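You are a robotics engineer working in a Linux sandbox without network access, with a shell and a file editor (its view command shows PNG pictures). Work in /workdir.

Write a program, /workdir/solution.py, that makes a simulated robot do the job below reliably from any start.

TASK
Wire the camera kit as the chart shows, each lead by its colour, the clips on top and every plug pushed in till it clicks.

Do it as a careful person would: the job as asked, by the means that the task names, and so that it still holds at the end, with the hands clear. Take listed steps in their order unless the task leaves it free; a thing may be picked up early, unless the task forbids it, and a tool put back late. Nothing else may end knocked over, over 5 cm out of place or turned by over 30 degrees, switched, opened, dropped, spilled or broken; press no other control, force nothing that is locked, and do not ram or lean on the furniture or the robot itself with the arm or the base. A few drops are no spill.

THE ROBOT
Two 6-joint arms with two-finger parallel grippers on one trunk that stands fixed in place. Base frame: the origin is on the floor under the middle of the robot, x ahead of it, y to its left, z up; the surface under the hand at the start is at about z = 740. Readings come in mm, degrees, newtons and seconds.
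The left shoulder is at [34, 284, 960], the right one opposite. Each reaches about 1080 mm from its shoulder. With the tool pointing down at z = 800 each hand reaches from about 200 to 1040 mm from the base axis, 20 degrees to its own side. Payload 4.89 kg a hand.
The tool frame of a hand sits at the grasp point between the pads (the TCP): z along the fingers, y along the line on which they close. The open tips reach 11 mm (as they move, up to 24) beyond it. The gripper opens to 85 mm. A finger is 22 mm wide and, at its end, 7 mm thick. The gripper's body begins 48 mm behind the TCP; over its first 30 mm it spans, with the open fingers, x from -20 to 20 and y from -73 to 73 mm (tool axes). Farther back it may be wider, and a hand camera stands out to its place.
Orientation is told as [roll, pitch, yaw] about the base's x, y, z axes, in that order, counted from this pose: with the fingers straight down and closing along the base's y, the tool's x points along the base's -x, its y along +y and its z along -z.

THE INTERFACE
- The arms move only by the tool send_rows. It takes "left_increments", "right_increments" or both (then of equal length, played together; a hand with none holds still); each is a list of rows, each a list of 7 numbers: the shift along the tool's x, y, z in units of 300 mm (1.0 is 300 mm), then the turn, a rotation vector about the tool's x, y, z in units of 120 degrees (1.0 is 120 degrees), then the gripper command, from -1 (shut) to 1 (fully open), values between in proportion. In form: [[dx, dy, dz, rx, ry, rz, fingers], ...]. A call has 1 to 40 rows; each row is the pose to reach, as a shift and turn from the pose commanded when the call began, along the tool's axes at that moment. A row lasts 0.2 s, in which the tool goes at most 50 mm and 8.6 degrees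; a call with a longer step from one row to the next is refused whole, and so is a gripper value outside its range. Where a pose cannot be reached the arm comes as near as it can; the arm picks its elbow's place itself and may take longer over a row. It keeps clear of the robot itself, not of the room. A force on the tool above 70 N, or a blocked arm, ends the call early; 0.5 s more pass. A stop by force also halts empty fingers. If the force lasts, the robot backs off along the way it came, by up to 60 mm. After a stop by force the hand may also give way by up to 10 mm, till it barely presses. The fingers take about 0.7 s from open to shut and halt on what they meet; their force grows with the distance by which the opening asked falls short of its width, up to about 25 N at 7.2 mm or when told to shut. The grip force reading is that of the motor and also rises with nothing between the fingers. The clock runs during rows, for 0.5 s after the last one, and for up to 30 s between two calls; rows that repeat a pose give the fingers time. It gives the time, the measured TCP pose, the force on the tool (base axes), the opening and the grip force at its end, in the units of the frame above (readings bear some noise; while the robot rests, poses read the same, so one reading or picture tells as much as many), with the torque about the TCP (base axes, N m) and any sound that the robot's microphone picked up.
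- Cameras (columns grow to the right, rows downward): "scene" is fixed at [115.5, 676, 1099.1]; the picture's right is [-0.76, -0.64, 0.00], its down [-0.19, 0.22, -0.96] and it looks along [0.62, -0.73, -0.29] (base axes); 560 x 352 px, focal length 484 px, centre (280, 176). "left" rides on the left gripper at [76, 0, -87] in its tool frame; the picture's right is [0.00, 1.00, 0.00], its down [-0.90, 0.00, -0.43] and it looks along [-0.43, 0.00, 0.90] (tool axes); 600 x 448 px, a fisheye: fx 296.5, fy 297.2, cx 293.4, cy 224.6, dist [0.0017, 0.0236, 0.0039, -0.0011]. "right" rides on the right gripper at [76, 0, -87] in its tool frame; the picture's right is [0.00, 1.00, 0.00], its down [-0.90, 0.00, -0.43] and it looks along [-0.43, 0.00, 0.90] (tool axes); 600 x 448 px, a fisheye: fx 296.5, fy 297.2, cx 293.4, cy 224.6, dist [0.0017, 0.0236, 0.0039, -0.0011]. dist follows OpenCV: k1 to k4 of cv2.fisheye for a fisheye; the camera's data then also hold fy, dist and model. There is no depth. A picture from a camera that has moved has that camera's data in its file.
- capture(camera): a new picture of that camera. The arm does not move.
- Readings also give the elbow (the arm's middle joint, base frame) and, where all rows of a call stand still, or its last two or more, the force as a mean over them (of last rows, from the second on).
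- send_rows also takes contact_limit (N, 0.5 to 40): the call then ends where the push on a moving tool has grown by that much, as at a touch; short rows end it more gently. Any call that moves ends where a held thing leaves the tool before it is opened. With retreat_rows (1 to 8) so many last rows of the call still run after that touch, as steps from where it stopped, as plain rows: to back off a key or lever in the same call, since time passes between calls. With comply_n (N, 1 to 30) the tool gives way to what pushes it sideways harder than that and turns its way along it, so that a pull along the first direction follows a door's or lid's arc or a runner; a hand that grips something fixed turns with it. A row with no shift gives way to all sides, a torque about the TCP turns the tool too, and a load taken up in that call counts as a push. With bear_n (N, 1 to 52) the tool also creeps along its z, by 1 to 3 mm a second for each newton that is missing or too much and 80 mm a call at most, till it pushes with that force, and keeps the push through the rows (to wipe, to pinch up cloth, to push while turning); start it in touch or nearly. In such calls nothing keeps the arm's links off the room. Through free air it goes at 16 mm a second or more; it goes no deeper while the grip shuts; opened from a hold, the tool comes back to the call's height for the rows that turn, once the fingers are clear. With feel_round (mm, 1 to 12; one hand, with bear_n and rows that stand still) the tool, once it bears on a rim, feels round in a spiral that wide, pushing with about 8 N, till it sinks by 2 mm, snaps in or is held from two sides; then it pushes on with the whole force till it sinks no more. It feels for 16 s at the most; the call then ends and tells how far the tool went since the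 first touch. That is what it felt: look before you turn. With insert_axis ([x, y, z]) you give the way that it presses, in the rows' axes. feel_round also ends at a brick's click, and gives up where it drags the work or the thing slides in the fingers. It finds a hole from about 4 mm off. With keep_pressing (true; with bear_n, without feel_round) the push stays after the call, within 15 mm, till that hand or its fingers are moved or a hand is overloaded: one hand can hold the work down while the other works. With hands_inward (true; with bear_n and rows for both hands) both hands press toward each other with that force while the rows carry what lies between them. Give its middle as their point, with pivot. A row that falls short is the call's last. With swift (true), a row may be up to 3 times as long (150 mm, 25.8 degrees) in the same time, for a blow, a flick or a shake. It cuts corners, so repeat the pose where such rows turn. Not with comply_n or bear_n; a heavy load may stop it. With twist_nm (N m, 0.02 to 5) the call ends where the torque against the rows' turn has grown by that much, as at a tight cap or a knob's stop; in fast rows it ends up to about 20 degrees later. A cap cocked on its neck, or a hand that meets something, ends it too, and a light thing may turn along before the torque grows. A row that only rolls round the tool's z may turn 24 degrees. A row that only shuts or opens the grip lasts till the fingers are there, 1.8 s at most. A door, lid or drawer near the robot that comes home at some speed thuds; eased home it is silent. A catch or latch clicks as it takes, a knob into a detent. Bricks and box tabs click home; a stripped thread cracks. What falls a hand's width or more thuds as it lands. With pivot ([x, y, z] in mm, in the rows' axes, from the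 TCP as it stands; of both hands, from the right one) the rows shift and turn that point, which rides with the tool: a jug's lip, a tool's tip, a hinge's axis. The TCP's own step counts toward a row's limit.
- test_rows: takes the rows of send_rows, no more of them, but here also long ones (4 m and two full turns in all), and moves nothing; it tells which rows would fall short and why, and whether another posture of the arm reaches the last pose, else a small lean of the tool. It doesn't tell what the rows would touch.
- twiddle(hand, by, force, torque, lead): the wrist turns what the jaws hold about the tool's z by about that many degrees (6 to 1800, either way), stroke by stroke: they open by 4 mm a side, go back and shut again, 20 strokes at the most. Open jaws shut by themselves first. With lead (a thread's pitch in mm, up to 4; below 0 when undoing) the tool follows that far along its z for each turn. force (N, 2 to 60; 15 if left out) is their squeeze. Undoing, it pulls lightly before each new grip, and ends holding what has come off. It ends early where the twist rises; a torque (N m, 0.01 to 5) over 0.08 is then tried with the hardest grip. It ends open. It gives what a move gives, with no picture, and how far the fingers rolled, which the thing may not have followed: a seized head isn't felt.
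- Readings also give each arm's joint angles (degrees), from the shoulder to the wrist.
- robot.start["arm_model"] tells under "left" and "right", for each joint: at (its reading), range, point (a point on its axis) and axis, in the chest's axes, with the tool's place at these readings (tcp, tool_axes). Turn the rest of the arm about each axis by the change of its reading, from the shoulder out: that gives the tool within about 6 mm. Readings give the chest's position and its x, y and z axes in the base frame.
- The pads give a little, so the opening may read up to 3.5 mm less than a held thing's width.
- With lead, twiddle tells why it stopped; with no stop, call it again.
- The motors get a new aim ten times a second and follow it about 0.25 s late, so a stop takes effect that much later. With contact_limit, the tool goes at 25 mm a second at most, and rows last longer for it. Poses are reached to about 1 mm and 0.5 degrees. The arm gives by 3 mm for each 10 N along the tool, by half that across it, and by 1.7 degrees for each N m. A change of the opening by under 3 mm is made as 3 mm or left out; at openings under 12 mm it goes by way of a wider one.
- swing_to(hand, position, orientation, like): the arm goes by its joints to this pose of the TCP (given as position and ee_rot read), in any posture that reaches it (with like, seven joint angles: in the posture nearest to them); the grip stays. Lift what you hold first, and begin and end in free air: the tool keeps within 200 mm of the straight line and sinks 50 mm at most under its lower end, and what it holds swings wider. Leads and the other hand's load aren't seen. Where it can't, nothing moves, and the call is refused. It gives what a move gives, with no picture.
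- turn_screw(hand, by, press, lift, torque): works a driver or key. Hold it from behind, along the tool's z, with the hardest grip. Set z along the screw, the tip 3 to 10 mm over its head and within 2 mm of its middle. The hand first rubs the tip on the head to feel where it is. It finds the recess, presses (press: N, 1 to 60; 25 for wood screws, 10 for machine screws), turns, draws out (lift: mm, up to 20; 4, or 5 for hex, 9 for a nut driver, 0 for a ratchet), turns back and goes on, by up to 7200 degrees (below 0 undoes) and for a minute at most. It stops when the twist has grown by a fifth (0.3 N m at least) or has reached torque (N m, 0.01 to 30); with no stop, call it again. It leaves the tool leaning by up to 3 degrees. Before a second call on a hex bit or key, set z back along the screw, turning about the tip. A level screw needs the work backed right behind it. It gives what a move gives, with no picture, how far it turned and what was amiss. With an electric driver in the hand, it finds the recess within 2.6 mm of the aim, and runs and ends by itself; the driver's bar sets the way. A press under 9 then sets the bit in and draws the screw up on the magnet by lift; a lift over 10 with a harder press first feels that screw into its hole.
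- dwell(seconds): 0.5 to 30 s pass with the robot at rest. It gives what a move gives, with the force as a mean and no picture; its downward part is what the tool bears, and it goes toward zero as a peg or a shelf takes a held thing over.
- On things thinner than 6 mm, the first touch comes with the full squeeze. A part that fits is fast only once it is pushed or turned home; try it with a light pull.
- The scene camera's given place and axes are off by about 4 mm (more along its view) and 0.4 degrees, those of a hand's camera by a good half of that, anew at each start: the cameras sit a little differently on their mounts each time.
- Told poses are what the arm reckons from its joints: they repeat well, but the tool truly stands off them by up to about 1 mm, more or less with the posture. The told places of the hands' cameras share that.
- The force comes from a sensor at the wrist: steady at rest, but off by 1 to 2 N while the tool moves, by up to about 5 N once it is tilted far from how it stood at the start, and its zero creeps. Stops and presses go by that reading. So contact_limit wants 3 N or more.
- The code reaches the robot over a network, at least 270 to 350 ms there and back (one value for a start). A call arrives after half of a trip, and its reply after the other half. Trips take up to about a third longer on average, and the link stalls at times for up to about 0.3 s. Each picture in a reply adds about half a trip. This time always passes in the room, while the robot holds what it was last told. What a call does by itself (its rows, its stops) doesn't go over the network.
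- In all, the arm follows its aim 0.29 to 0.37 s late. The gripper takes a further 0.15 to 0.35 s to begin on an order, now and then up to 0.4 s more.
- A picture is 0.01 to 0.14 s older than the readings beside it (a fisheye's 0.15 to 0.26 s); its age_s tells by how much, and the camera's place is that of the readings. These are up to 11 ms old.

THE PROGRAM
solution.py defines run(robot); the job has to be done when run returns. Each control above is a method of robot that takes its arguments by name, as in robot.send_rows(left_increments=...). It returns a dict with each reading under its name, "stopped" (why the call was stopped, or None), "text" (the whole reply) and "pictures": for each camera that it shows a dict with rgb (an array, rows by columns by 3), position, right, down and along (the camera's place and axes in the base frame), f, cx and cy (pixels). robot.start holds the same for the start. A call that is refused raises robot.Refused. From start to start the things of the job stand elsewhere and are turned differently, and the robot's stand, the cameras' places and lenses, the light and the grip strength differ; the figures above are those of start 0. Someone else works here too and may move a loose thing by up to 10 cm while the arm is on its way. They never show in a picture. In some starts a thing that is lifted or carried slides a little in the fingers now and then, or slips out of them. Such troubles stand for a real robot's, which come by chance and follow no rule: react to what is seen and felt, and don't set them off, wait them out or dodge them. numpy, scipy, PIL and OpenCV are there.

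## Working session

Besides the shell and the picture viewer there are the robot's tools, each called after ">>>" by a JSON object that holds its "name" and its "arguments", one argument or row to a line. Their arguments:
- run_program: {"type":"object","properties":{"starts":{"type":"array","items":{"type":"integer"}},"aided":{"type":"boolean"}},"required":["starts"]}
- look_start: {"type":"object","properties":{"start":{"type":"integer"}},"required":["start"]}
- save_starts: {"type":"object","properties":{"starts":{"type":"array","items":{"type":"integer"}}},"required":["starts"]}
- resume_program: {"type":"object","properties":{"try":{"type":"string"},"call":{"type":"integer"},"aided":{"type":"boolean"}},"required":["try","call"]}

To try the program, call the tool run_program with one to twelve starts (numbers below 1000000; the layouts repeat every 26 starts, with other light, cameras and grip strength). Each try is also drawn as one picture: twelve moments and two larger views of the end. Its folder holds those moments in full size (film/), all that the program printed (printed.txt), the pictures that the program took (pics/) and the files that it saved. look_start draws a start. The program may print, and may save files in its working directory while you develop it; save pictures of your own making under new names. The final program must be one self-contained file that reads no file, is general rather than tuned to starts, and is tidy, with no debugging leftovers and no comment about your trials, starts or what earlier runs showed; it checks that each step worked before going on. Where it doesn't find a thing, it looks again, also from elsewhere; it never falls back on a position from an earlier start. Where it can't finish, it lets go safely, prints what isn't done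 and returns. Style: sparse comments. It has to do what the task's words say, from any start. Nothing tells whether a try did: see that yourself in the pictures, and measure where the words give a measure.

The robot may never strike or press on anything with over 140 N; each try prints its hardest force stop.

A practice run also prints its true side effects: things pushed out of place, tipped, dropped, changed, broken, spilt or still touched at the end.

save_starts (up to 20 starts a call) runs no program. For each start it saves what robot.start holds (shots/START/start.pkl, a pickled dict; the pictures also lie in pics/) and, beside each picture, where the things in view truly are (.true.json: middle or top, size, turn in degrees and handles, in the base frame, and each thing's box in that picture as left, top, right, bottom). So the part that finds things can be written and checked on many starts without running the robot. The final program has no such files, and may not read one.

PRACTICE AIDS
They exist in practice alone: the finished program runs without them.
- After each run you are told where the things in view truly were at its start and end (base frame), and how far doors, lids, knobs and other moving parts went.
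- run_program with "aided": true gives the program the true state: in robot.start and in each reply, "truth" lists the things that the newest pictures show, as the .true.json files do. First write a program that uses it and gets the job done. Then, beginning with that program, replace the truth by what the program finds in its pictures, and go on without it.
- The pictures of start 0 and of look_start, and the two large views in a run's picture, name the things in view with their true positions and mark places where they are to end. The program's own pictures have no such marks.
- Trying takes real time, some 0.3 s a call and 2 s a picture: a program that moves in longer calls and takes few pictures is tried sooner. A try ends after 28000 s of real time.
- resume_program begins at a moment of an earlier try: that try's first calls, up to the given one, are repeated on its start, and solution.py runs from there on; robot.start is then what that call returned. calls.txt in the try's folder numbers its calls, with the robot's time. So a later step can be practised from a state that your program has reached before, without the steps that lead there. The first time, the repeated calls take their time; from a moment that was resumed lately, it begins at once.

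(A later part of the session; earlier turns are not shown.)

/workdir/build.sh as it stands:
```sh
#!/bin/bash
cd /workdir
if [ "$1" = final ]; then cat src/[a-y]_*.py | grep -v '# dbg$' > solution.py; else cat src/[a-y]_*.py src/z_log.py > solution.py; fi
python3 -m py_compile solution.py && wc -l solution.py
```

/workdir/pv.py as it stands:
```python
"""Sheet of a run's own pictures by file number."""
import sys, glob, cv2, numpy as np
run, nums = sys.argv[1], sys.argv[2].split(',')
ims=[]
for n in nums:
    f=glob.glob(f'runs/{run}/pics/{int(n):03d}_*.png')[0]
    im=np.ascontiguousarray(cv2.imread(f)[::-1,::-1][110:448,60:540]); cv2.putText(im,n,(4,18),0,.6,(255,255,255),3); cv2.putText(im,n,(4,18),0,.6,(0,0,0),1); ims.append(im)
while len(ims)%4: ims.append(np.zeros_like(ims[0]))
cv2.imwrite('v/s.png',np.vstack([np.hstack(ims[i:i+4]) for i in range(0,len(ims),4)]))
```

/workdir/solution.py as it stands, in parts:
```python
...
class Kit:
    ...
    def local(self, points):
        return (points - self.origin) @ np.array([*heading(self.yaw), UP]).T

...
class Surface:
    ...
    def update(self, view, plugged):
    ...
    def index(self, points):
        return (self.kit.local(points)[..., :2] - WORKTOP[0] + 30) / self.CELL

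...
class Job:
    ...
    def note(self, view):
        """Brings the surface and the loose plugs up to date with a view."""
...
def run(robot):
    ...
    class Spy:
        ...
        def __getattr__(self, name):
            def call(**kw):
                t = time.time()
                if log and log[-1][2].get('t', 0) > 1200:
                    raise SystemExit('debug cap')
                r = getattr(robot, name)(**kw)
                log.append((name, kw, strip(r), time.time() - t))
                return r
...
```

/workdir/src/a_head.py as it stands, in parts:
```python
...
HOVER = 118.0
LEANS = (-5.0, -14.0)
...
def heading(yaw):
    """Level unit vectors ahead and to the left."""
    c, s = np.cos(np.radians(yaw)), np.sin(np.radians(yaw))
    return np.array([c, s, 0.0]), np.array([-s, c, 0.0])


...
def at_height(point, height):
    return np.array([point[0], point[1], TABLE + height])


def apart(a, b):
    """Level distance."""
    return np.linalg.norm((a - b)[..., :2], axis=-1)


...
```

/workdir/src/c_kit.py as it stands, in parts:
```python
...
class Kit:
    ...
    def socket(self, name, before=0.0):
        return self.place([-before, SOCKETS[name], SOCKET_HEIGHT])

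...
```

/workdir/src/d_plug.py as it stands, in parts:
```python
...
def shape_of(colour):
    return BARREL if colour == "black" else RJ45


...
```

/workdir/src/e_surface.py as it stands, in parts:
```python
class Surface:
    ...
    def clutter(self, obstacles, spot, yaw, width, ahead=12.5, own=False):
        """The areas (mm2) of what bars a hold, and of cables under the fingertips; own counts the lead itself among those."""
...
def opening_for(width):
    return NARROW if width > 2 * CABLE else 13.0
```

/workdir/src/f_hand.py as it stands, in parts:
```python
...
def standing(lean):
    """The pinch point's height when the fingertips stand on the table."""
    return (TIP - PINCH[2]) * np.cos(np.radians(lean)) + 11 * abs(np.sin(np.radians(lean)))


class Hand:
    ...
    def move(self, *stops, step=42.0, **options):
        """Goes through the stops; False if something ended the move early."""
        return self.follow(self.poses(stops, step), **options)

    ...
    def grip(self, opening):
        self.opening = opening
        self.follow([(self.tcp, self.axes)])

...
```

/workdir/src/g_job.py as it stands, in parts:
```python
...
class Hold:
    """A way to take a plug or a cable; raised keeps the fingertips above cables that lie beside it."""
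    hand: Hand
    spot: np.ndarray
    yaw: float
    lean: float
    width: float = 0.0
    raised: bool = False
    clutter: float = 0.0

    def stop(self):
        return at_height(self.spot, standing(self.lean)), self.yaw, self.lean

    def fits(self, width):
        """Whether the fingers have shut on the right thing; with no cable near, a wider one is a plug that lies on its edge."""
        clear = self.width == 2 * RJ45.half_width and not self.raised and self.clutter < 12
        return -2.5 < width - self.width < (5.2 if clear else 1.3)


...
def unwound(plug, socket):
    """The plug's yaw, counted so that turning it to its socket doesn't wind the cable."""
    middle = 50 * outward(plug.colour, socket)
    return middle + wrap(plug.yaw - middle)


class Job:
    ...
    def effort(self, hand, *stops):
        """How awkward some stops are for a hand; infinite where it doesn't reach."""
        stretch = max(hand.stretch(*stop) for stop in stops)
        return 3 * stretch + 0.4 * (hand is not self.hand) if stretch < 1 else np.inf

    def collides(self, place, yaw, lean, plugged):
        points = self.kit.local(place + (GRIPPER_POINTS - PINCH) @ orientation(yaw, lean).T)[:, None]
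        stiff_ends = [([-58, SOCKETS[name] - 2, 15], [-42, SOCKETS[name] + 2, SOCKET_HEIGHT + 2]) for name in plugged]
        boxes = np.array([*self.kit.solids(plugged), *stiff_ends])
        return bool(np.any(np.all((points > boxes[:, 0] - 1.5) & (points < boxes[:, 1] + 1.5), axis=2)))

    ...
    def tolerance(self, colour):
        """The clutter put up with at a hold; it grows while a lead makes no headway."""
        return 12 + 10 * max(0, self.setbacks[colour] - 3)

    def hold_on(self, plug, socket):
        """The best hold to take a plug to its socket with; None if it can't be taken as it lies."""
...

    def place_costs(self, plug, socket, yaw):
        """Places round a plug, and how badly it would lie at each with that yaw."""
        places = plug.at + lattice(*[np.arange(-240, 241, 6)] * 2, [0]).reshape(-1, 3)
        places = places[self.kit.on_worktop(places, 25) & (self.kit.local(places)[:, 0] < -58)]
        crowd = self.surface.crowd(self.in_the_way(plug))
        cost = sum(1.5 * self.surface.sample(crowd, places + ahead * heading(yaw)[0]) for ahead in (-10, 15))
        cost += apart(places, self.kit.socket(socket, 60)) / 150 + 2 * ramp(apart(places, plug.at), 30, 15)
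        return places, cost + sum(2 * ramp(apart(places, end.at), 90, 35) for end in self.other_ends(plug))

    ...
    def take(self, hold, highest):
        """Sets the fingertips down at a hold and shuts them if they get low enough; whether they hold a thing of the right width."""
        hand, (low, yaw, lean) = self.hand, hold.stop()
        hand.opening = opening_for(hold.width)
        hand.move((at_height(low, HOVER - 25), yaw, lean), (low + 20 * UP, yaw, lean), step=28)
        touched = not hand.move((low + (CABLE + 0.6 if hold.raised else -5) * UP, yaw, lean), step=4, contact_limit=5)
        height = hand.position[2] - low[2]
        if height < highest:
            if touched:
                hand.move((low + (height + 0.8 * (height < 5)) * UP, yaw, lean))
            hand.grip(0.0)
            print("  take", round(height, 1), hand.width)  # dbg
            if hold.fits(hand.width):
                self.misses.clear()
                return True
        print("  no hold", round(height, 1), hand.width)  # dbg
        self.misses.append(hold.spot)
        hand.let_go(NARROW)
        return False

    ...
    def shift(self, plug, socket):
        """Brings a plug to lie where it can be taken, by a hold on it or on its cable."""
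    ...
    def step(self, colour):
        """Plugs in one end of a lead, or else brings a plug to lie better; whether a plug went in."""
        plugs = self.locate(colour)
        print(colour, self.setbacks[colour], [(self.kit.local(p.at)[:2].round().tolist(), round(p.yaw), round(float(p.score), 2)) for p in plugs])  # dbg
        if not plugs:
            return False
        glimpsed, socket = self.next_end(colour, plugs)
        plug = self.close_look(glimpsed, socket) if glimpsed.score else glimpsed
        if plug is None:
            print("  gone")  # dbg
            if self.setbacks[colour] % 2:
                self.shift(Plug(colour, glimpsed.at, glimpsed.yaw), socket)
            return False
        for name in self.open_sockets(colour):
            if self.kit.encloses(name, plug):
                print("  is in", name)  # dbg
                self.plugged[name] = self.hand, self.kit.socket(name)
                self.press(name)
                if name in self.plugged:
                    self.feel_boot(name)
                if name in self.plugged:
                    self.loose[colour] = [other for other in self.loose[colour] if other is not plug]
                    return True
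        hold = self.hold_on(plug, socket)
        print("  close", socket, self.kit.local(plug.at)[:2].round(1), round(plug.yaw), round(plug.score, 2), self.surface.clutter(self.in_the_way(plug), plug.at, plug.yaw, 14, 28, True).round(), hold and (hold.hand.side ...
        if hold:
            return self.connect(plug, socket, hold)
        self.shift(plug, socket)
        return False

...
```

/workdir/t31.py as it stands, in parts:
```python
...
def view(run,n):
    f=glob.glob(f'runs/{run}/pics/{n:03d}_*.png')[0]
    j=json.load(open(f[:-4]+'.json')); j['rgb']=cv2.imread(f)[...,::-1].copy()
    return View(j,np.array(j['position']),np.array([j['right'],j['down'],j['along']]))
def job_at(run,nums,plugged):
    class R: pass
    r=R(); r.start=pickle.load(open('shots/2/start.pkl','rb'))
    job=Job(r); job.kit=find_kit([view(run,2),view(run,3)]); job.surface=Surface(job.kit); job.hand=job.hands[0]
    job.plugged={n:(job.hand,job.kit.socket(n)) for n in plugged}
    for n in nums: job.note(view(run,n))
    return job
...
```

```bash
cd /workdir && cp old/final_v13.py solution.py && cut -c1-170 runs/049_start353/say.txt; ls runs/049_start353/pics | grep png | tr '\n' ' '
```

```text
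[1] resumed None None
[7] kit [830.2 145.  740. ] 0.0
[12] press SUPPLY 12.8 [-25.5   0.2  -0.5] True []
[20] press DC IN 12.8 [-24.6   0.4   0.1] True []
[29] press RECORDER 13.9 [-24.9   0.3  -1. ] True []
[37] press port 4 13.9 [-24.1   0.2   3.5] True []
[45] press port 2 13.9 [-25.   -0.    2.9] True []
[53] press port 1 13.9 [-25.3   0.5   2.6] True []
[61] press TILL 13.9 [-24.8   0.    0.2] True []
[69] press YARD 13.9 [-25.   -0.    0.4] True []
[77] press DOOR 13.9 [-24.8  -0.    0.6] True []
[84] feel RECORDER 0.0 6.8 [-1.5  0.6  0. ] [-43.5  -0.2   1. ] []
[91] feel port 4 0.0 0.0 [-0.4 -0.5 -0.3] [-42.3   0.6   1.1] []
[98] feel port 2 0.0 7.2 [-0.4 -0.4  0.4] [-42.8   0.    1.2] []
[105] feel port 1 0.0 6.8 [-0.3  1.2  0.2] [-43.1  -0.    1.2] []
[112] feel TILL 0.0 7.2 [-0.3 -0.1 -0.4] [-43.2   0.5   2.1] []
[119] feel YARD 0.0 6.8 [-0.8  0.4 -0.3] [-43.2  -0.2   1.2] []
[126] feel DOOR 0.0 7.2 [-0.2  0.1  0. ] [-42.9  -0.3   1.6] []
[134] feel SUPPLY 0.0 7.2 [-0.8  0.4  0.4] [-42.7  -0.    0.8] []
[141] feel DC IN 0.0 7.2 [-0.1 -0.8  0.9] [-42.5   0.1   2. ] []
[144] order ('blue', 'green') {'gre>blu': 0.2} E {'gre>blu': 1.3}
[146] blue 0 [([-62.0, -100.0], -24, 0.83)]
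[148]   close UPLINK [ -56.  -103.6] -27 0.88 [ 19. 116.] ('right', 6, True, -5.0)
[151]   take 5.3 13.9
[152]   carry failed [-0.3  0.2  0.4] 0.0 stopped in row 4 (right hand): the held thing left the tool; the commanded pose is now the measured one
[155] order ('blue', 'green') {'gre>blu': 0.2} E {'gre>blu': 1.3}
[157] blue 1 [([-57.0, -96.0], -17, 0.66)]
[159]   close UPLINK [ -45.7 -102.5] -20 0.88 [207. 258.] None
[159]   pull plan blue [-184.  -73.] 27 [-18.  -6.] back 110.0 turn 0 raised False clutter 30 cost 7.71 1
[161]   cable [-184.  -73.] 23 0.97 21
[165]   take 3.1 0.0
[165]   no hold 3.1 0.0
[168] order ('blue', 'green') {'gre>blu': 0.6} E {'gre>blu': 1.3, 'blu>gre': 0.7}
[173] blue 2 [([-44.0, -102.0], -19, 0.87)]
[175]   close UPLINK [ -44.4 -100.9] -19 0.88 [204. 255.] None
[175]   pull plan blue [-184.  -73.] 26 [-18.  -6.] back 110.0 turn 0 raised False clutter 27 cost 8.79 1
[177]   cable [-184.  -74.] 26 0.98 1
[181]   take 2.0 2.4
[181]   slide 45 barred False
[187] order ('blue', 'green') {'gre>blu': 0.2} E {'gre>blu': 1.0}
[189] blue 3 [([-59.0, -82.0], -11, 0.88)]
[191]   close UPLINK [-59.8 -83. ] -11 0.89 [193. 250.] None
[191]   pull plan blue [-193.  -74.] 22 [-30. -18.] back 100.0 turn 0 raised False clutter 0 cost 4.71 6
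[193]   cable [-192.  -75.] 18 0.98 0
[197]   take 0.0 3.6
[197]   slide 45 barred False
[203] order ('blue', 'green') {} E {'gre>blu': 0.7}
[205] blue 4 [([-89.0, -83.0], -1, 0.88)]
[207]   close UPLINK [-89.7 -83.4] -2 0.89 [180. 238.] None
[207]   pull plan blue [-213.  -87.] 18 [-48. -36.] back 90.0 turn 0 raised False clutter 0 cost 4.45 3
[209]   cable [-212.  -87.] 14 0.98 0
[213]   take 0.1 3.6
[213]   slide 45 barred False
[219] order ('green', 'blue') {} E {}
[221] green 0 [([-126.0, -87.0], 20, 0.9)]
[223]   close port 4 [-125.5  -87.1] 23 0.9 [112. 126.] None
[223]   pull plan green [-112.  -81.] 23 [67. -6.] back -15 turn -23 raised False clutter 0 cost 0.46 46
[227]   take -0.2 13.9
[227]   slide 0 barred False
[233] order ('green', 'blue') {} E {'blu>gre': 0.9}
[235] green 1 [([-60.0, -90.0], 2, 0.89)]
[237]   close port 4 [-58.9 -89.9] 4 0.89 [145. 182.] None
[237]   pull plan green [-37. -88.] 4 [-12.  28.] back -22 turn -4 raised False clutter 0 cost 1.16 55
[241]   take -0.3 13.9
[241]   slide 0 barred False
[247] order ('green', 'blue') {} E {'gre>blu': 1.1}
[249] green 2 [([-71.0, -63.0], 10, 0.89)]
[251]   close port 4 [-69.6 -62.5] 12 0.89 [147. 203.] None
[251]   pull plan green [-48. -58.] 12 [ -6. -62.] back -22 turn -6 raised False clutter 0 cost 1.37 44
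[255]   take -0.2 13.9
[255]   slide 0 barred False
[261] order ('green', 'blue') {} E {'gre>blu': 2.1, 'blu>gre': 2.2}
[263] green 3 [([-76.0, -123.0], -1, 0.89)]
[265]   close port 4 [ -73.9 -122.7] 1 0.9 [104. 128.] None
[265]   pull plan green [ -52. -122.] 1 [12. 36.] back -22 turn -1 raised False clutter 0 cost 0.55 65
[269]   take -0.2 13.9
[269]   slide 0 barred False
[275] order ('green', 'blue') {} E {'blu>gre': 0.7}
[277] green 4 [([-62.0, -88.0], 0, 0.89)]
[279]   close port 4 [-61.3 -87.4] 2 0.89 [166. 220.] None
[279]   pull plan green [-39. -87.] 2 [-24.  29.] back -22 turn -2 raised True clutter 0 cost 2.04 49
[280] not done: debug cap
[280] real 941 in calls 887 pictures 27 51
337_left.png 340_right.png 485_right.png 487_right.png 496_right.png 498_right.png 501_right.png 510_right.png 513_left.png 515_left.png 517_left.png 530_left.png 532_left.png 534_left.png 546_left.png 548_left.png 551_left.png 563_left.png 565_left.png 578_left.png 580_left.png 592_left.png 594_left.png 606_left.png 609_left.png 621_left.png 623_left.png 
```

```bash
cd /workdir && python pv.py 049_start353 487,498,515,532,548,563,565,580,594,606,609,623 && echo ok
```

```text
ok
```

View /workdir/v/s.png

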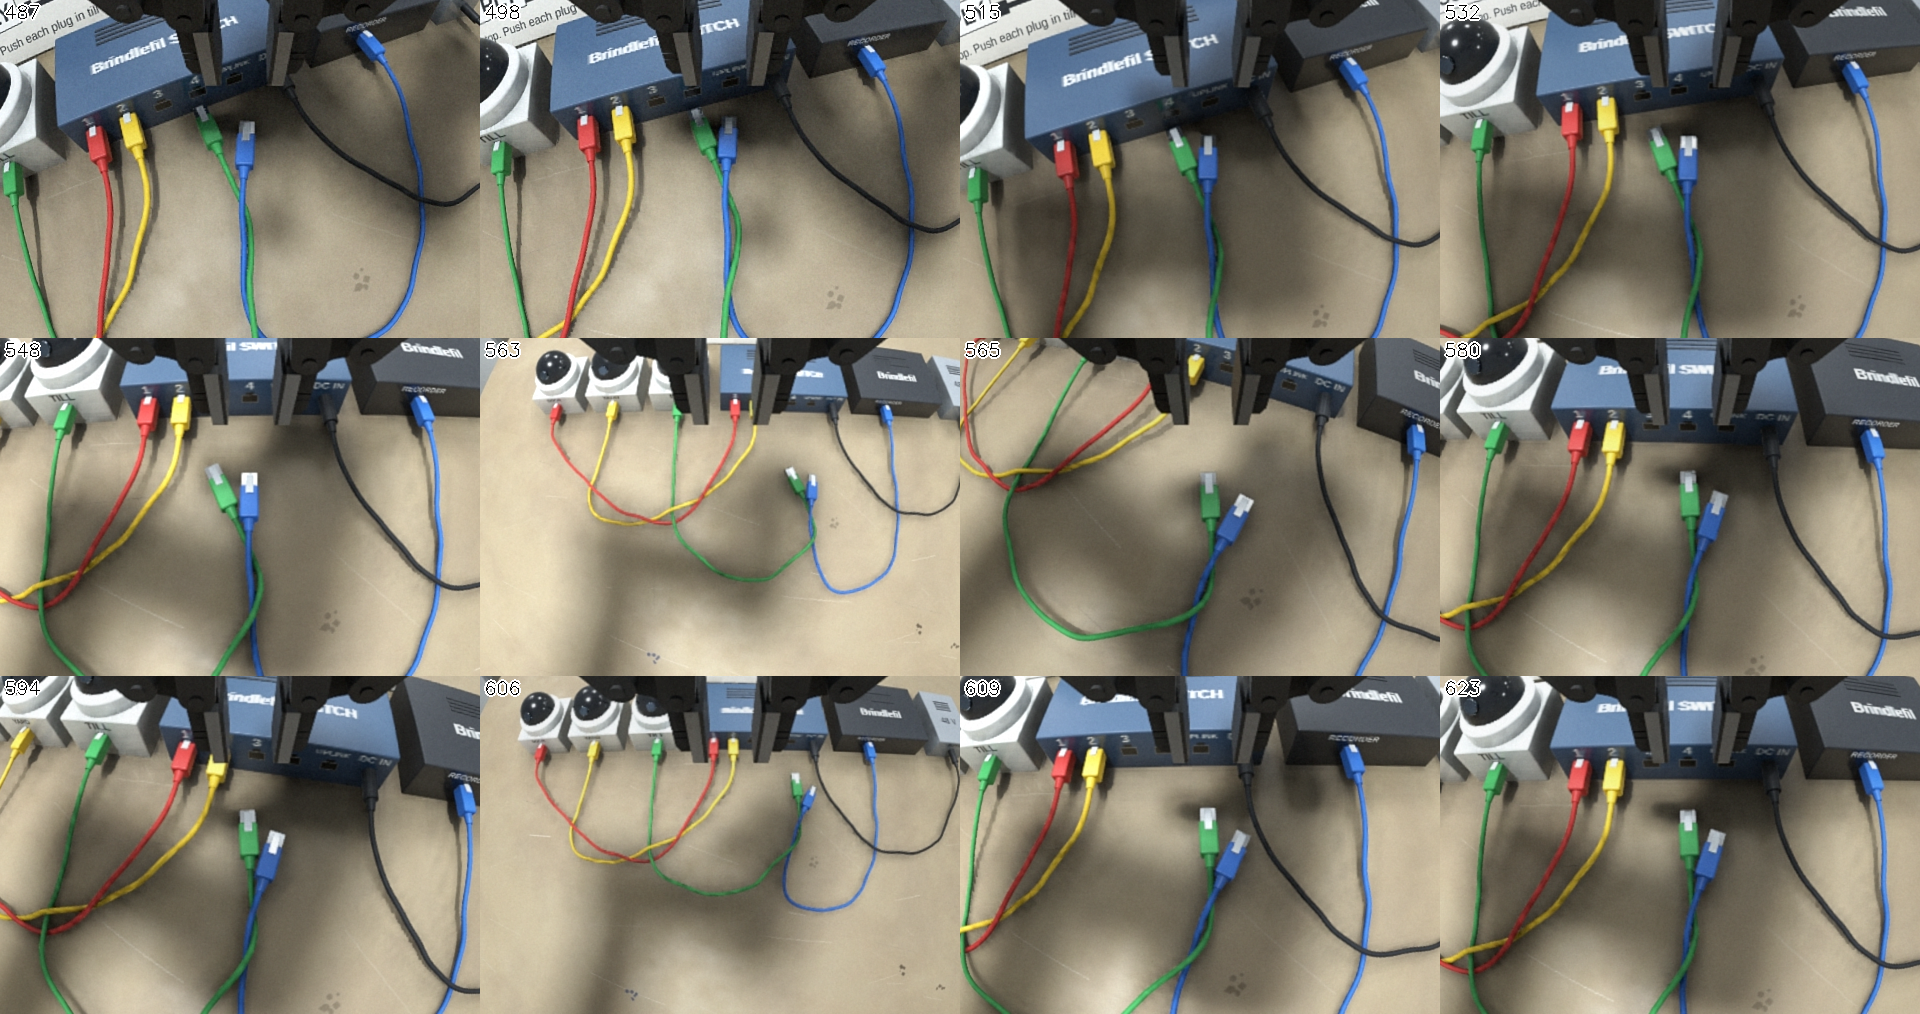

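```bash
cd /workdir && head -2 runs/049_start353/calls.txt; tail -4 runs/049_start353/calls.txt; rm -rf old/src_v14 && cp -r src old/src_v14 && python - <<'E'
p='src/g_job.py'
s=open(p).read()
def rep(a,b):
    global s
    assert s.count(a)==1,a
    s=s.replace(a,b)
rep('''    """A way to take a plug or a cable; raised keeps the fingertips above cables that lie beside it."""
''','''    """A way to take a plug or a cable; raised keeps the fingertips above cables that lie beside it.

    With an entry, the fingertips come down that far ahead and plough back to the spot.
    """
''')
rep('''    clutter: float = 0.0
''','''    clutter: float = 0.0
    entry: float = 0.0
''')
rep('''    def place_costs(self''','''    def ploughing_hold(self, plug, socket):
        """A hold from the nose, for a plug that another one clings to wherever it is put; None if the way isn't free."""
        if not plug.score or any(apart(plug.at, missed) < 8 for missed in self.misses):
            return None
        shape, yaw = shape_of(plug.colour), unwound(plug, socket)
        width, (leads, plugs) = 2 * shape.half_width, self.in_the_way(plug)
        across = self.surface.clutter((leads, 0 * plugs), plug.at, yaw, width, shape.tip)[0]
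        for entry, lean in product((15, 22, 29), LEANS):
            start = at_height(plug.at + entry * heading(yaw)[0], standing(lean)), yaw, lean
            in_the_way = across + self.surface.clutter((leads, plugs), start[0], yaw, width).sum()
            stops = start, (self.kit.socket(socket, 12), self.kit.yaw, lean)
            hand = min(self.hands, key=lambda hand: self.effort(hand, *stops))
            if in_the_way < 12 and self.effort(hand, *stops) < np.inf and not self.collides(*start, self.plugged):
                return Hold(hand, plug.at, yaw, lean, width, clutter=self.tolerance(plug.colour), entry=entry)
        return None

    def place_costs(self''')
rep('''        hand.opening = opening_for(hold.width)
        hand.move((at_height(low, HOVER - 25)''','''        entry = hold.entry * heading(yaw)[0]
        low = low + entry
        hand.opening = opening_for(hold.width)
        hand.move((at_height(low, HOVER - 25)''')
rep('''            hand.grip(0.0)
            print("  take"''','''            if hold.entry:
                hand.shift(-entry, step=3, contact_limit=5)
                print("  ploughed", hold.entry, hand.force, hand.reply["stopped"])  # dbg
            hand.grip(0.0)
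            print("  take"''')
rep('''        hold = self.hold_on(plug, socket)
        print("  close"''','''        hold = self.hold_on(plug, socket)
        if not hold and self.setbacks[colour] >= 3:
            hold = self.ploughing_hold(plug, socket)
        print("  close"''')
open(p,'w').write(s)
E
./build.sh && cat t31.py | head -40
```

```text
1 2.5 s send_rows
2 2.8 s capture
566 1193.1 s capture
567 1196.9 s send_rows
568 1197.2 s capture
569 1200.9 s send_rows
1589 solution.py
"""Offline replay of a moment from a run's pictures alone."""
import glob, json, pickle, sys, numpy as np, cv2
g={'__name__':'x'}; sys.modules['x']=type(sys)('x'); exec(''.join(open(f).read() for f in sorted(glob.glob('src/[a-y]_*.py'))), g); globals().update({k:v for k,v in g.items() if k[0]!='_'})
def view(run,n):
    f=glob.glob(f'runs/{run}/pics/{n:03d}_*.png')[0]
    j=json.load(open(f[:-4]+'.json')); j['rgb']=cv2.imread(f)[...,::-1].copy()
    return View(j,np.array(j['position']),np.array([j['right'],j['down'],j['along']]))
def job_at(run,nums,plugged):
    class R: pass
    r=R(); r.start=pickle.load(open('shots/2/start.pkl','rb'))
    job=Job(r); job.kit=find_kit([view(run,2),view(run,3)]); job.surface=Surface(job.kit); job.hand=job.hands[0]
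    job.plugged={n:(job.hand,job.kit.socket(n)) for n in plugged}
    for n in nums: job.note(view(run,n))
    return job
if __name__=='__main__':
    job=job_at('036_start184',[119,121],['DOOR','port 1','TILL','port 4','port 2'])
    p=job.loose['yellow'][0]; print(job.kit.local(p.at),p.yaw,p.score)
    print(job.hold_on(p,'YARD'))
    for back in (-22,-15,-8,0,7,14,35):
        spot=p.at-back*heading(p.yaw)[0]
        print(back, job.surface.clutter(job.in_the_way(p),spot,p.yaw,14).round(), [(dy,[int(job.collides(at_height(spot,standing(l)),p.yaw+dy+f,l,job.plugged)) for f in (0,180) for l in (0,-14,-25)]) for dy in (-30,-15,0,15,30)])
    for back,h in job.spots_along(p): print(back,round(h.clutter),h.raised)
    print(job.plan_shift(p,'YARD'))
```

```bash
cd /workdir && cat > t33.py <<'E'
from t31 import *
P=['DOOR','YARD','TILL','port 1','port 2','RECORDER','DC IN','SUPPLY']
for nums in ([513,515],[530,532],[546,548],[563,565],[578,580],[592,594],[606,609],[621,623]):
    job=job_at('045_start353',[],P)
    for n in nums: job.note(view('049_start353',n))
    out=[]
    for c,s in (('green','port 4'),('blue','UPLINK')):
        p=job.loose[c][0]; job.setbacks[c]=3
        h=job.ploughing_hold(p,s)
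        out.append((c,job.kit.local(p.at)[:2].round().tolist(),round(p.yaw),bool(job.hold_on(p,s)),h and (h.hand.side,h.entry,h.lean)))
    print(nums,out)
E
python t33.py; python - <<'E'
old=open('runs/048_start353/solution.py').read()
h=old[old.index('def _unplain'):]
h=h.replace('        job.sounds.append("pop")\n','        job.setbacks.update(green=3, blue=3)\n')
h=h.replace('        for name, y in ys.items():\n','        del ys["port 4"]\n        for name, y in ys.items():\n')
s=open('solution.py').read().replace("get('t', 0) > 1200","get('t', 0) > 1600")
open('solution.py','w').write(s+'\n\n'+h)
open('harness_tail.txt','w').write(h)
E
python -m py_compile solution.py
```

```text
[513, 515] [('green', [-30.0, -88.0], 3, False, None), ('blue', [-43.0, -103.0], -19, False, None)]
[530, 532] [('green', [-47.0, -69.0], 10, False, ('left', 22, -5.0)), ('blue', [-59.0, -85.0], -11, False, None)]
[546, 548] [('green', [-80.0, -67.0], 22, False, ('left', 22, -5.0)), ('blue', [-88.0, -85.0], -1, False, None)]
[563, 565] [('green', [-124.0, -89.0], 22, False, ('left', 15, -5.0)), ('blue', [-134.0, -109.0], -8, False, None)]
[578, 580] [('green', [-58.0, -92.0], 4, False, ('left', 15, -5.0)), ('blue', [-73.0, -107.0], -18, False, None)]
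[592, 594] [('green', [-68.0, -64.0], 12, False, ('left', 15, -5.0)), ('blue', [-83.0, -81.0], -8, False, None)]
[606, 609] [('green', [-72.0, -124.0], 0, False, ('left', 15, -5.0)), ('blue', [-90.0, -139.0], -27, False, None)]
[621, 623] [('green', [-60.0, -89.0], 2, False, ('left', 22, -5.0)), ('blue', [-76.0, -103.0], -19, False, None)]
```

>>> {"name": "resume_program", "arguments": {
  "try": "049_start353",
  "call": 568
}}

```text
start 353: the program ran to its end; ended at 1471 s after 139 calls; force stops 0; side effects: none; picture: runs/050_start353/film.png
truly, at the start (base frame, mm): red lead middle [534.0, 100.0, 744.0]; red plug middle [624.0, 220.0, 747.0], turned -57.0 degrees; red plug middle [668.0, 105.0, 747.0], turned -60.0 degrees; yellow lead middle [577.0, 261.0, 743.0]; yellow plug middle [662.0, 367.0, 746.0], turned -70.0 degrees; yellow plug middle [728.0, 254.0, 746.0], turned -66.0 degrees; green lead middle [598.0, 110.0, 745.0]; green plug middle [742.0, 132.0, 746.0], turned -102.0 degrees; green plug middle [701.0, 18.0, 747.0], turned -106.0 degrees; blue lead middle [654.0, 66.0, 743.0]; blue plug middle [798.0, 61.0, 746.0], turned -119.0 degrees; blue plug middle [734.0, -51.0, 746.0], turned -114.0 degrees; black lead middle [708.0, -314.0, 743.0]; black plug middle [825.0, -234.0, 746.0], turned -83.0 degrees; black plug middle [841.0, -361.0, 746.0], turned -83.0 degrees
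truly, at the end (base frame, mm): red lead middle [710.0, 283.0, 754.0]; red plug middle [819.0, 440.0, 766.0], turned -90.0 degrees; red plug middle [819.0, 145.0, 766.0], turned -90.0 degrees; yellow lead middle [707.0, 254.0, 751.0]; yellow plug middle [819.0, 335.0, 766.0], turned -90.0 degrees; yellow plug middle [818.0, 116.0, 766.0], turned -90.0 degrees; green lead middle [696.0, 157.0, 750.0]; green plug middle [819.0, 230.0, 766.0], turned -90.0 degrees; green plug middle [819.0, 58.0, 766.0], turned -90.0 degrees; blue lead middle [692.0, -32.0, 750.0]; blue plug middle [819.0, 27.0, 766.0], turned -90.0 degrees; blue plug middle [819.0, -105.0, 766.0], turned -90.0 degrees; black lead middle [707.0, -150.0, 751.0]; black plug middle [817.0, -8.0, 766.0], turned -90.0 degrees; black plug middle [817.0, -292.0, 766.0], turned -90.0 degrees
not done: []
real 592 in calls 577 pictures 11 26
```

```bash
cd /workdir && cut -c1-170 runs/050_start353/say.txt; ./build.sh final; grep -c dbg solution.py; awk 'length>140' solution.py | wc -l; diff old/final_v13.py solution.py
```

```text
[1] resumed None None
[7] kit [830.2 145.  740. ] 0.0
[7] order ('green', 'blue') {'gre>blu': 0.6, 'blu>gre': 0.6} E {'gre>blu': 0.7, 'blu>gre': 2.0}
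[10] green 3 [([-53.0, -117.0], -4, 0.7)]
[12]   gone
[12]   pull plan green [-174.  -68.] -26 [-30.  48.] back 100.0 turn 0 raised False clutter 7 cost 3.35 31
[14]   cable [-174.  -67.] -30 0.98 5
[18]   take -0.1 2.9
[18]   slide 45 barred False
[24] order ('blue', 'green') {} E {'bla>blu': 0.8}
[26] blue 3 [([-53.0, -74.0], 5, 0.88)]
[28]   close UPLINK [-51.1 -74.6] 5 0.86 [0. 8.] ('left', 0, False, -5.0)
[32]   take -0.1 13.9
[34]   nose moved [ 0.7  0.2 -0.4] dip -0.7 match 0.83 socket [-0.8 -0.9  0. ] 0.99 blue True 13.9
[36]   in 0 1.1 6.2 [-3.8 -0.4 -0.8] []
[37]   home 0 [13.  -0.6 -0.2] [-22.9   2.9   2.9] ['snap']
[41] order ('green',) {} E {}
[43] green 4 [([-90.0, -137.0], -26, 0.89)]
[45]   close port 4 [ -89.9 -135.9] -26 0.9 [ 0. 95.] ('left', 0, True, -5.0)
[48]   take 5.2 13.9
[50]   nose moved [0.1 0.  1.4] dip 7.4 match 0.79 socket [-1.7  0.8  0. ] 1.0 green True 13.9
[52]   in 0 1.1 5.9 [-5.4  0.9 -1.4] []
[53]   home 0 [13.  -0.3 -0.1] [ 7.9 -2.2 -1.8] ['snap']
[61] press RECORDER 13.9 [-24.9  -0.    0.5] True []
[69] press UPLINK 13.9 [-25.1  -0.4   2.4] True []
[77] press port 4 13.9 [-23.3  -0.6   2.4] True []
[85] press port 2 13.9 [-24.4   0.    2.9] True []
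[93] press port 1 13.9 [-25.3   0.2   2.5] True []
[101] press TILL 13.9 [-24.5   0.2  -0.1] True []
[109] press YARD 13.9 [-25.4  -0.1  -0.2] True []
[117] press DOOR 13.9 [-24.9   0.1   0.4] True []
[127] press SUPPLY 12.8 [-24.7   0.3  -0.6] True []
[135] press DC IN 12.8 [-23.9   0.3  -0.2] True []
[139] not done: []
[139] real 592 in calls 577 pictures 11 26
1524 solution.py
0
0
843c843,846
<     """A way to take a plug or a cable; raised keeps the fingertips above cables that lie beside it."""
---
>     """A way to take a plug or a cable; raised keeps the fingertips above cables that lie beside it.
> 
>     With an entry, the fingertips come down that far ahead and plough back to the spot.
>     """
850a854
>     entry: float = 0.0
1119a1124,1139
>     def ploughing_hold(self, plug, socket):
>         """A hold from the nose, for a plug that another one clings to wherever it is put; None if the way isn't free."""
>         if not plug.score or any(apart(plug.at, missed) < 8 for missed in self.misses):
>             return None
>         shape, yaw = shape_of(plug.colour), unwound(plug, socket)
>         width, (leads, plugs) = 2 * shape.half_width, self.in_the_way(plug)
>         across = self.surface.clutter((leads, 0 * plugs), plug.at, yaw, width, shape.tip)[0]
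>         for entry, lean in product((15, 22, 29), LEANS):
>             start = at_height(plug.at + entry * heading(yaw)[0], standing(lean)), yaw, lean
>             in_the_way = across + self.surface.clutter((leads, plugs), start[0], yaw, width).sum()
>             stops = start, (self.kit.socket(socket, 12), self.kit.yaw, lean)
>             hand = min(self.hands, key=lambda hand: self.effort(hand, *stops))
>             if in_the_way < 12 and self.effort(hand, *stops) < np.inf and not self.collides(*start, self.plugged):
>                 return Hold(hand, plug.at, yaw, lean, width, clutter=self.tolerance(plug.colour), entry=entry)
>         return None
> 
1188a1209,1210
>         entry = hold.entry * heading(yaw)[0]
>         low = low + entry
1195a1218,1219
>             if hold.entry:
>                 hand.shift(-entry, step=3, contact_limit=5)
1392d1415
<                 self.loose[colour].remove(plug)
1394c1417,1421
<                 return name in self.plugged
---
>                 if name in self.plugged:
>                     self.feel_boot(name)
>                 if name in self.plugged:
>                     self.loose[colour] = [other for other in self.loose[colour] if other is not plug]
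>                     return True
1395a1423,1424
>         if not hold and self.setbacks[colour] >= 3:
>             hold = self.ploughing_hold(plug, socket)
1411,1412c1440,1441
<     def press(self, socket):
<         """Takes a seated plug once more and pushes it home; the socket counts as open again if there is none."""
---
>     def return_to(self, socket):
>         """Brings the hand that did a socket above it: that hand, the mouth, and the hand's yaw and lean."""
1414c1443
<         ahead, left = heading(yaw)
---
>         ahead = heading(yaw)[0]
1417a1447,1463
>         return hand, mouth, yaw, lean
> 
>     def feel_boot(self, socket):
>         """Feels for a seated plug's boot, since a plug that hangs before its socket bears a push too; without it the socket is open."""
>         hand, mouth, yaw, lean = self.return_to(socket)
>         place = mouth - 43 * heading(yaw)[0] + 1.5 * UP
>         hand.move((place + 20 * UP, yaw, lean), step=12)
>         if hand.move((place, yaw, lean), step=4, contact_limit=4):
>             hand.grip(0.0)
>             if not 5.5 < hand.width < 12.2:
>                 del self.plugged[socket]
>         hand.let_go(NARROW)
> 
>     def press(self, socket):
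>         """Takes a seated plug once more and pushes it home; the socket counts as open again if there is none."""
>         hand, mouth, yaw, lean = self.return_to(socket)
>         ahead, left = heading(yaw)
1441a1488
>         tests = [self.press, self.feel_boot] if self.heard("pop") else [self.press]
1443,1444c1490,1492
<         for socket in sorted(self.plugged, key=lambda name: (self.plugged[name][0] is not self.hand, SOCKETS[name])):
<             self.press(socket)
---
>         for test in tests:
>             for socket in sorted(self.plugged, key=lambda name: (self.plugged[name][0] is not self.hand, SOCKETS[name])):
>                 test(socket)
```

```bash
cd /workdir && cp solution.py old/cand_v15.py && ./build.sh && python - <<'E'
h=open('harness_tail.txt').read()
a='    job.survey = preset\n'
assert h.count(a)==1
h=h.replace(a,a+'''    usual = job.hold_on
    def forced(plug, socket):
        hold = job.ploughing_hold(plug, socket)
        return hold or usual(plug, socket)
    job.hold_on = forced
    job.check = lambda: None
''')
s=open('solution.py').read().replace("get('t', 0) > 1200","get('t', 0) > 1450")
open('solution.py','w').write(s+'\n\n'+h)
E
python -m py_compile solution.py
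```

```text
1589 solution.py
```

>>> {"name": "resume_program", "arguments": {
  "try": "049_start353",
  "call": 568
}}

```text
start 353: the program ran to its end; ended at 1329 s after 59 calls; force stops 0; side effects: none; picture: runs/051_start353/film.png
truly, at the start (base frame, mm): red lead middle [534.0, 100.0, 744.0]; red plug middle [624.0, 220.0, 747.0], turned -57.0 degrees; red plug middle [668.0, 105.0, 747.0], turned -60.0 degrees; yellow lead middle [577.0, 261.0, 743.0]; yellow plug middle [662.0, 367.0, 746.0], turned -70.0 degrees; yellow plug middle [728.0, 254.0, 746.0], turned -66.0 degrees; green lead middle [598.0, 110.0, 745.0]; green plug middle [742.0, 132.0, 746.0], turned -102.0 degrees; green plug middle [701.0, 18.0, 747.0], turned -106.0 degrees; blue lead middle [654.0, 66.0, 743.0]; blue plug middle [798.0, 61.0, 746.0], turned -119.0 degrees; blue plug middle [734.0, -51.0, 746.0], turned -114.0 degrees; black lead middle [708.0, -314.0, 743.0]; black plug middle [825.0, -234.0, 746.0], turned -83.0 degrees; black plug middle [841.0, -361.0, 746.0], turned -83.0 degrees
truly, at the end (base frame, mm): red lead middle [710.0, 285.0, 755.0]; red plug middle [818.0, 440.0, 766.0], turned -90.0 degrees; red plug middle [819.0, 145.0, 766.0], turned -90.0 degrees; yellow lead middle [707.0, 255.0, 751.0]; yellow plug middle [819.0, 335.0, 766.0], turned -90.0 degrees; yellow plug middle [818.0, 116.0, 766.0], turned -90.0 degrees; green lead middle [696.0, 157.0, 751.0]; green plug middle [819.0, 230.0, 766.0], turned -90.0 degrees; green plug middle [818.0, 58.0, 766.0], turned -90.0 degrees; blue lead middle [692.0, -31.0, 750.0]; blue plug middle [819.0, 27.0, 766.0], turned -90.0 degrees; blue plug middle [818.0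, -105.0, 766.0], turned -90.0 degrees; black lead middle [707.0, -151.0, 752.0]; black plug middle [817.0, -8.0, 766.0], turned -89.0 degrees; black plug middle [817.0, -292.0, 766.0], turned -89.0 degrees
not done: []
real 247 in calls 232 pictures 11 22
```

```bash
cd /workdir && cp old/cand_v15.py solution.py && cut -c1-170 runs/051_start353/say.txt; n=$(ls runs/051_start353/pics | grep png | cut -c1-3 | sed 's/^0*//' | paste -sd,); python pv.py 051_start353 $n
```

```text
[1] resumed None None
[7] kit [830.2 145.  740. ] 0.0
[7] order ('green', 'blue') {'blu>gre': 0.6} E {'blu>gre': 2.0, 'bla>blu': 1.1}
[10] green 3 [([-53.0, -117.0], -4, 0.71)]
[12]   gone
[12]   pull plan green [-174.  -68.] -26 [-30.  48.] back 100.0 turn 0 raised False clutter 5 cost 3.34 32
[14]   cable [-174.  -67.] -30 0.98 4
[18]   take -0.1 2.9
[18]   slide 45 barred False
[24] order ('blue', 'green') {} E {'bla>blu': 0.8}
[26] blue 3 [([-48.0, -86.0], 0, 0.87)]
[28]   close UPLINK [-45.7 -86. ] -1 0.87 [0. 0.] ('left', 0, False, -5.0)
[32]   ploughed 15 [-0.1 -0.1  0.3] None
[33]   take -0.1 13.9
[35]   nose moved [ 0.8  0.1 -0.4] dip -0.6 match 0.8 socket [-1.3 -1.1  0. ] 1.0 blue True 13.9
[37]   in 0 1.1 6.2 [-3.6  1.1 -1.1] []
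[38]   home 0 [13.  -0.2 -0.3] [-22.8   5.3   3.2] ['snap']
[42] order ('green',) {} E {}
[44] green 4 [([-89.0, -140.0], -28, 0.88)]
[46]   close port 4 [ -87.3 -139.4] -28 0.89 [ 8. 36.] ('left', 0, True, -5.0)
[49]   take 5.0 13.9
[51]   nose moved [ 0.6 -0.1  1.3] dip 7.4 match 0.8 socket [-1.   0.6  0. ] 1.0 green True 13.9
[53]   in 0 1.1 7.1 [-5.8 -0.9 -0.8] []
[54]   home 0 [13.6 -0.3 -0.3] [-24.2   1.8   4.1] ['snap']
[59] not done: []
[59] real 247 in calls 232 pictures 11 22
```

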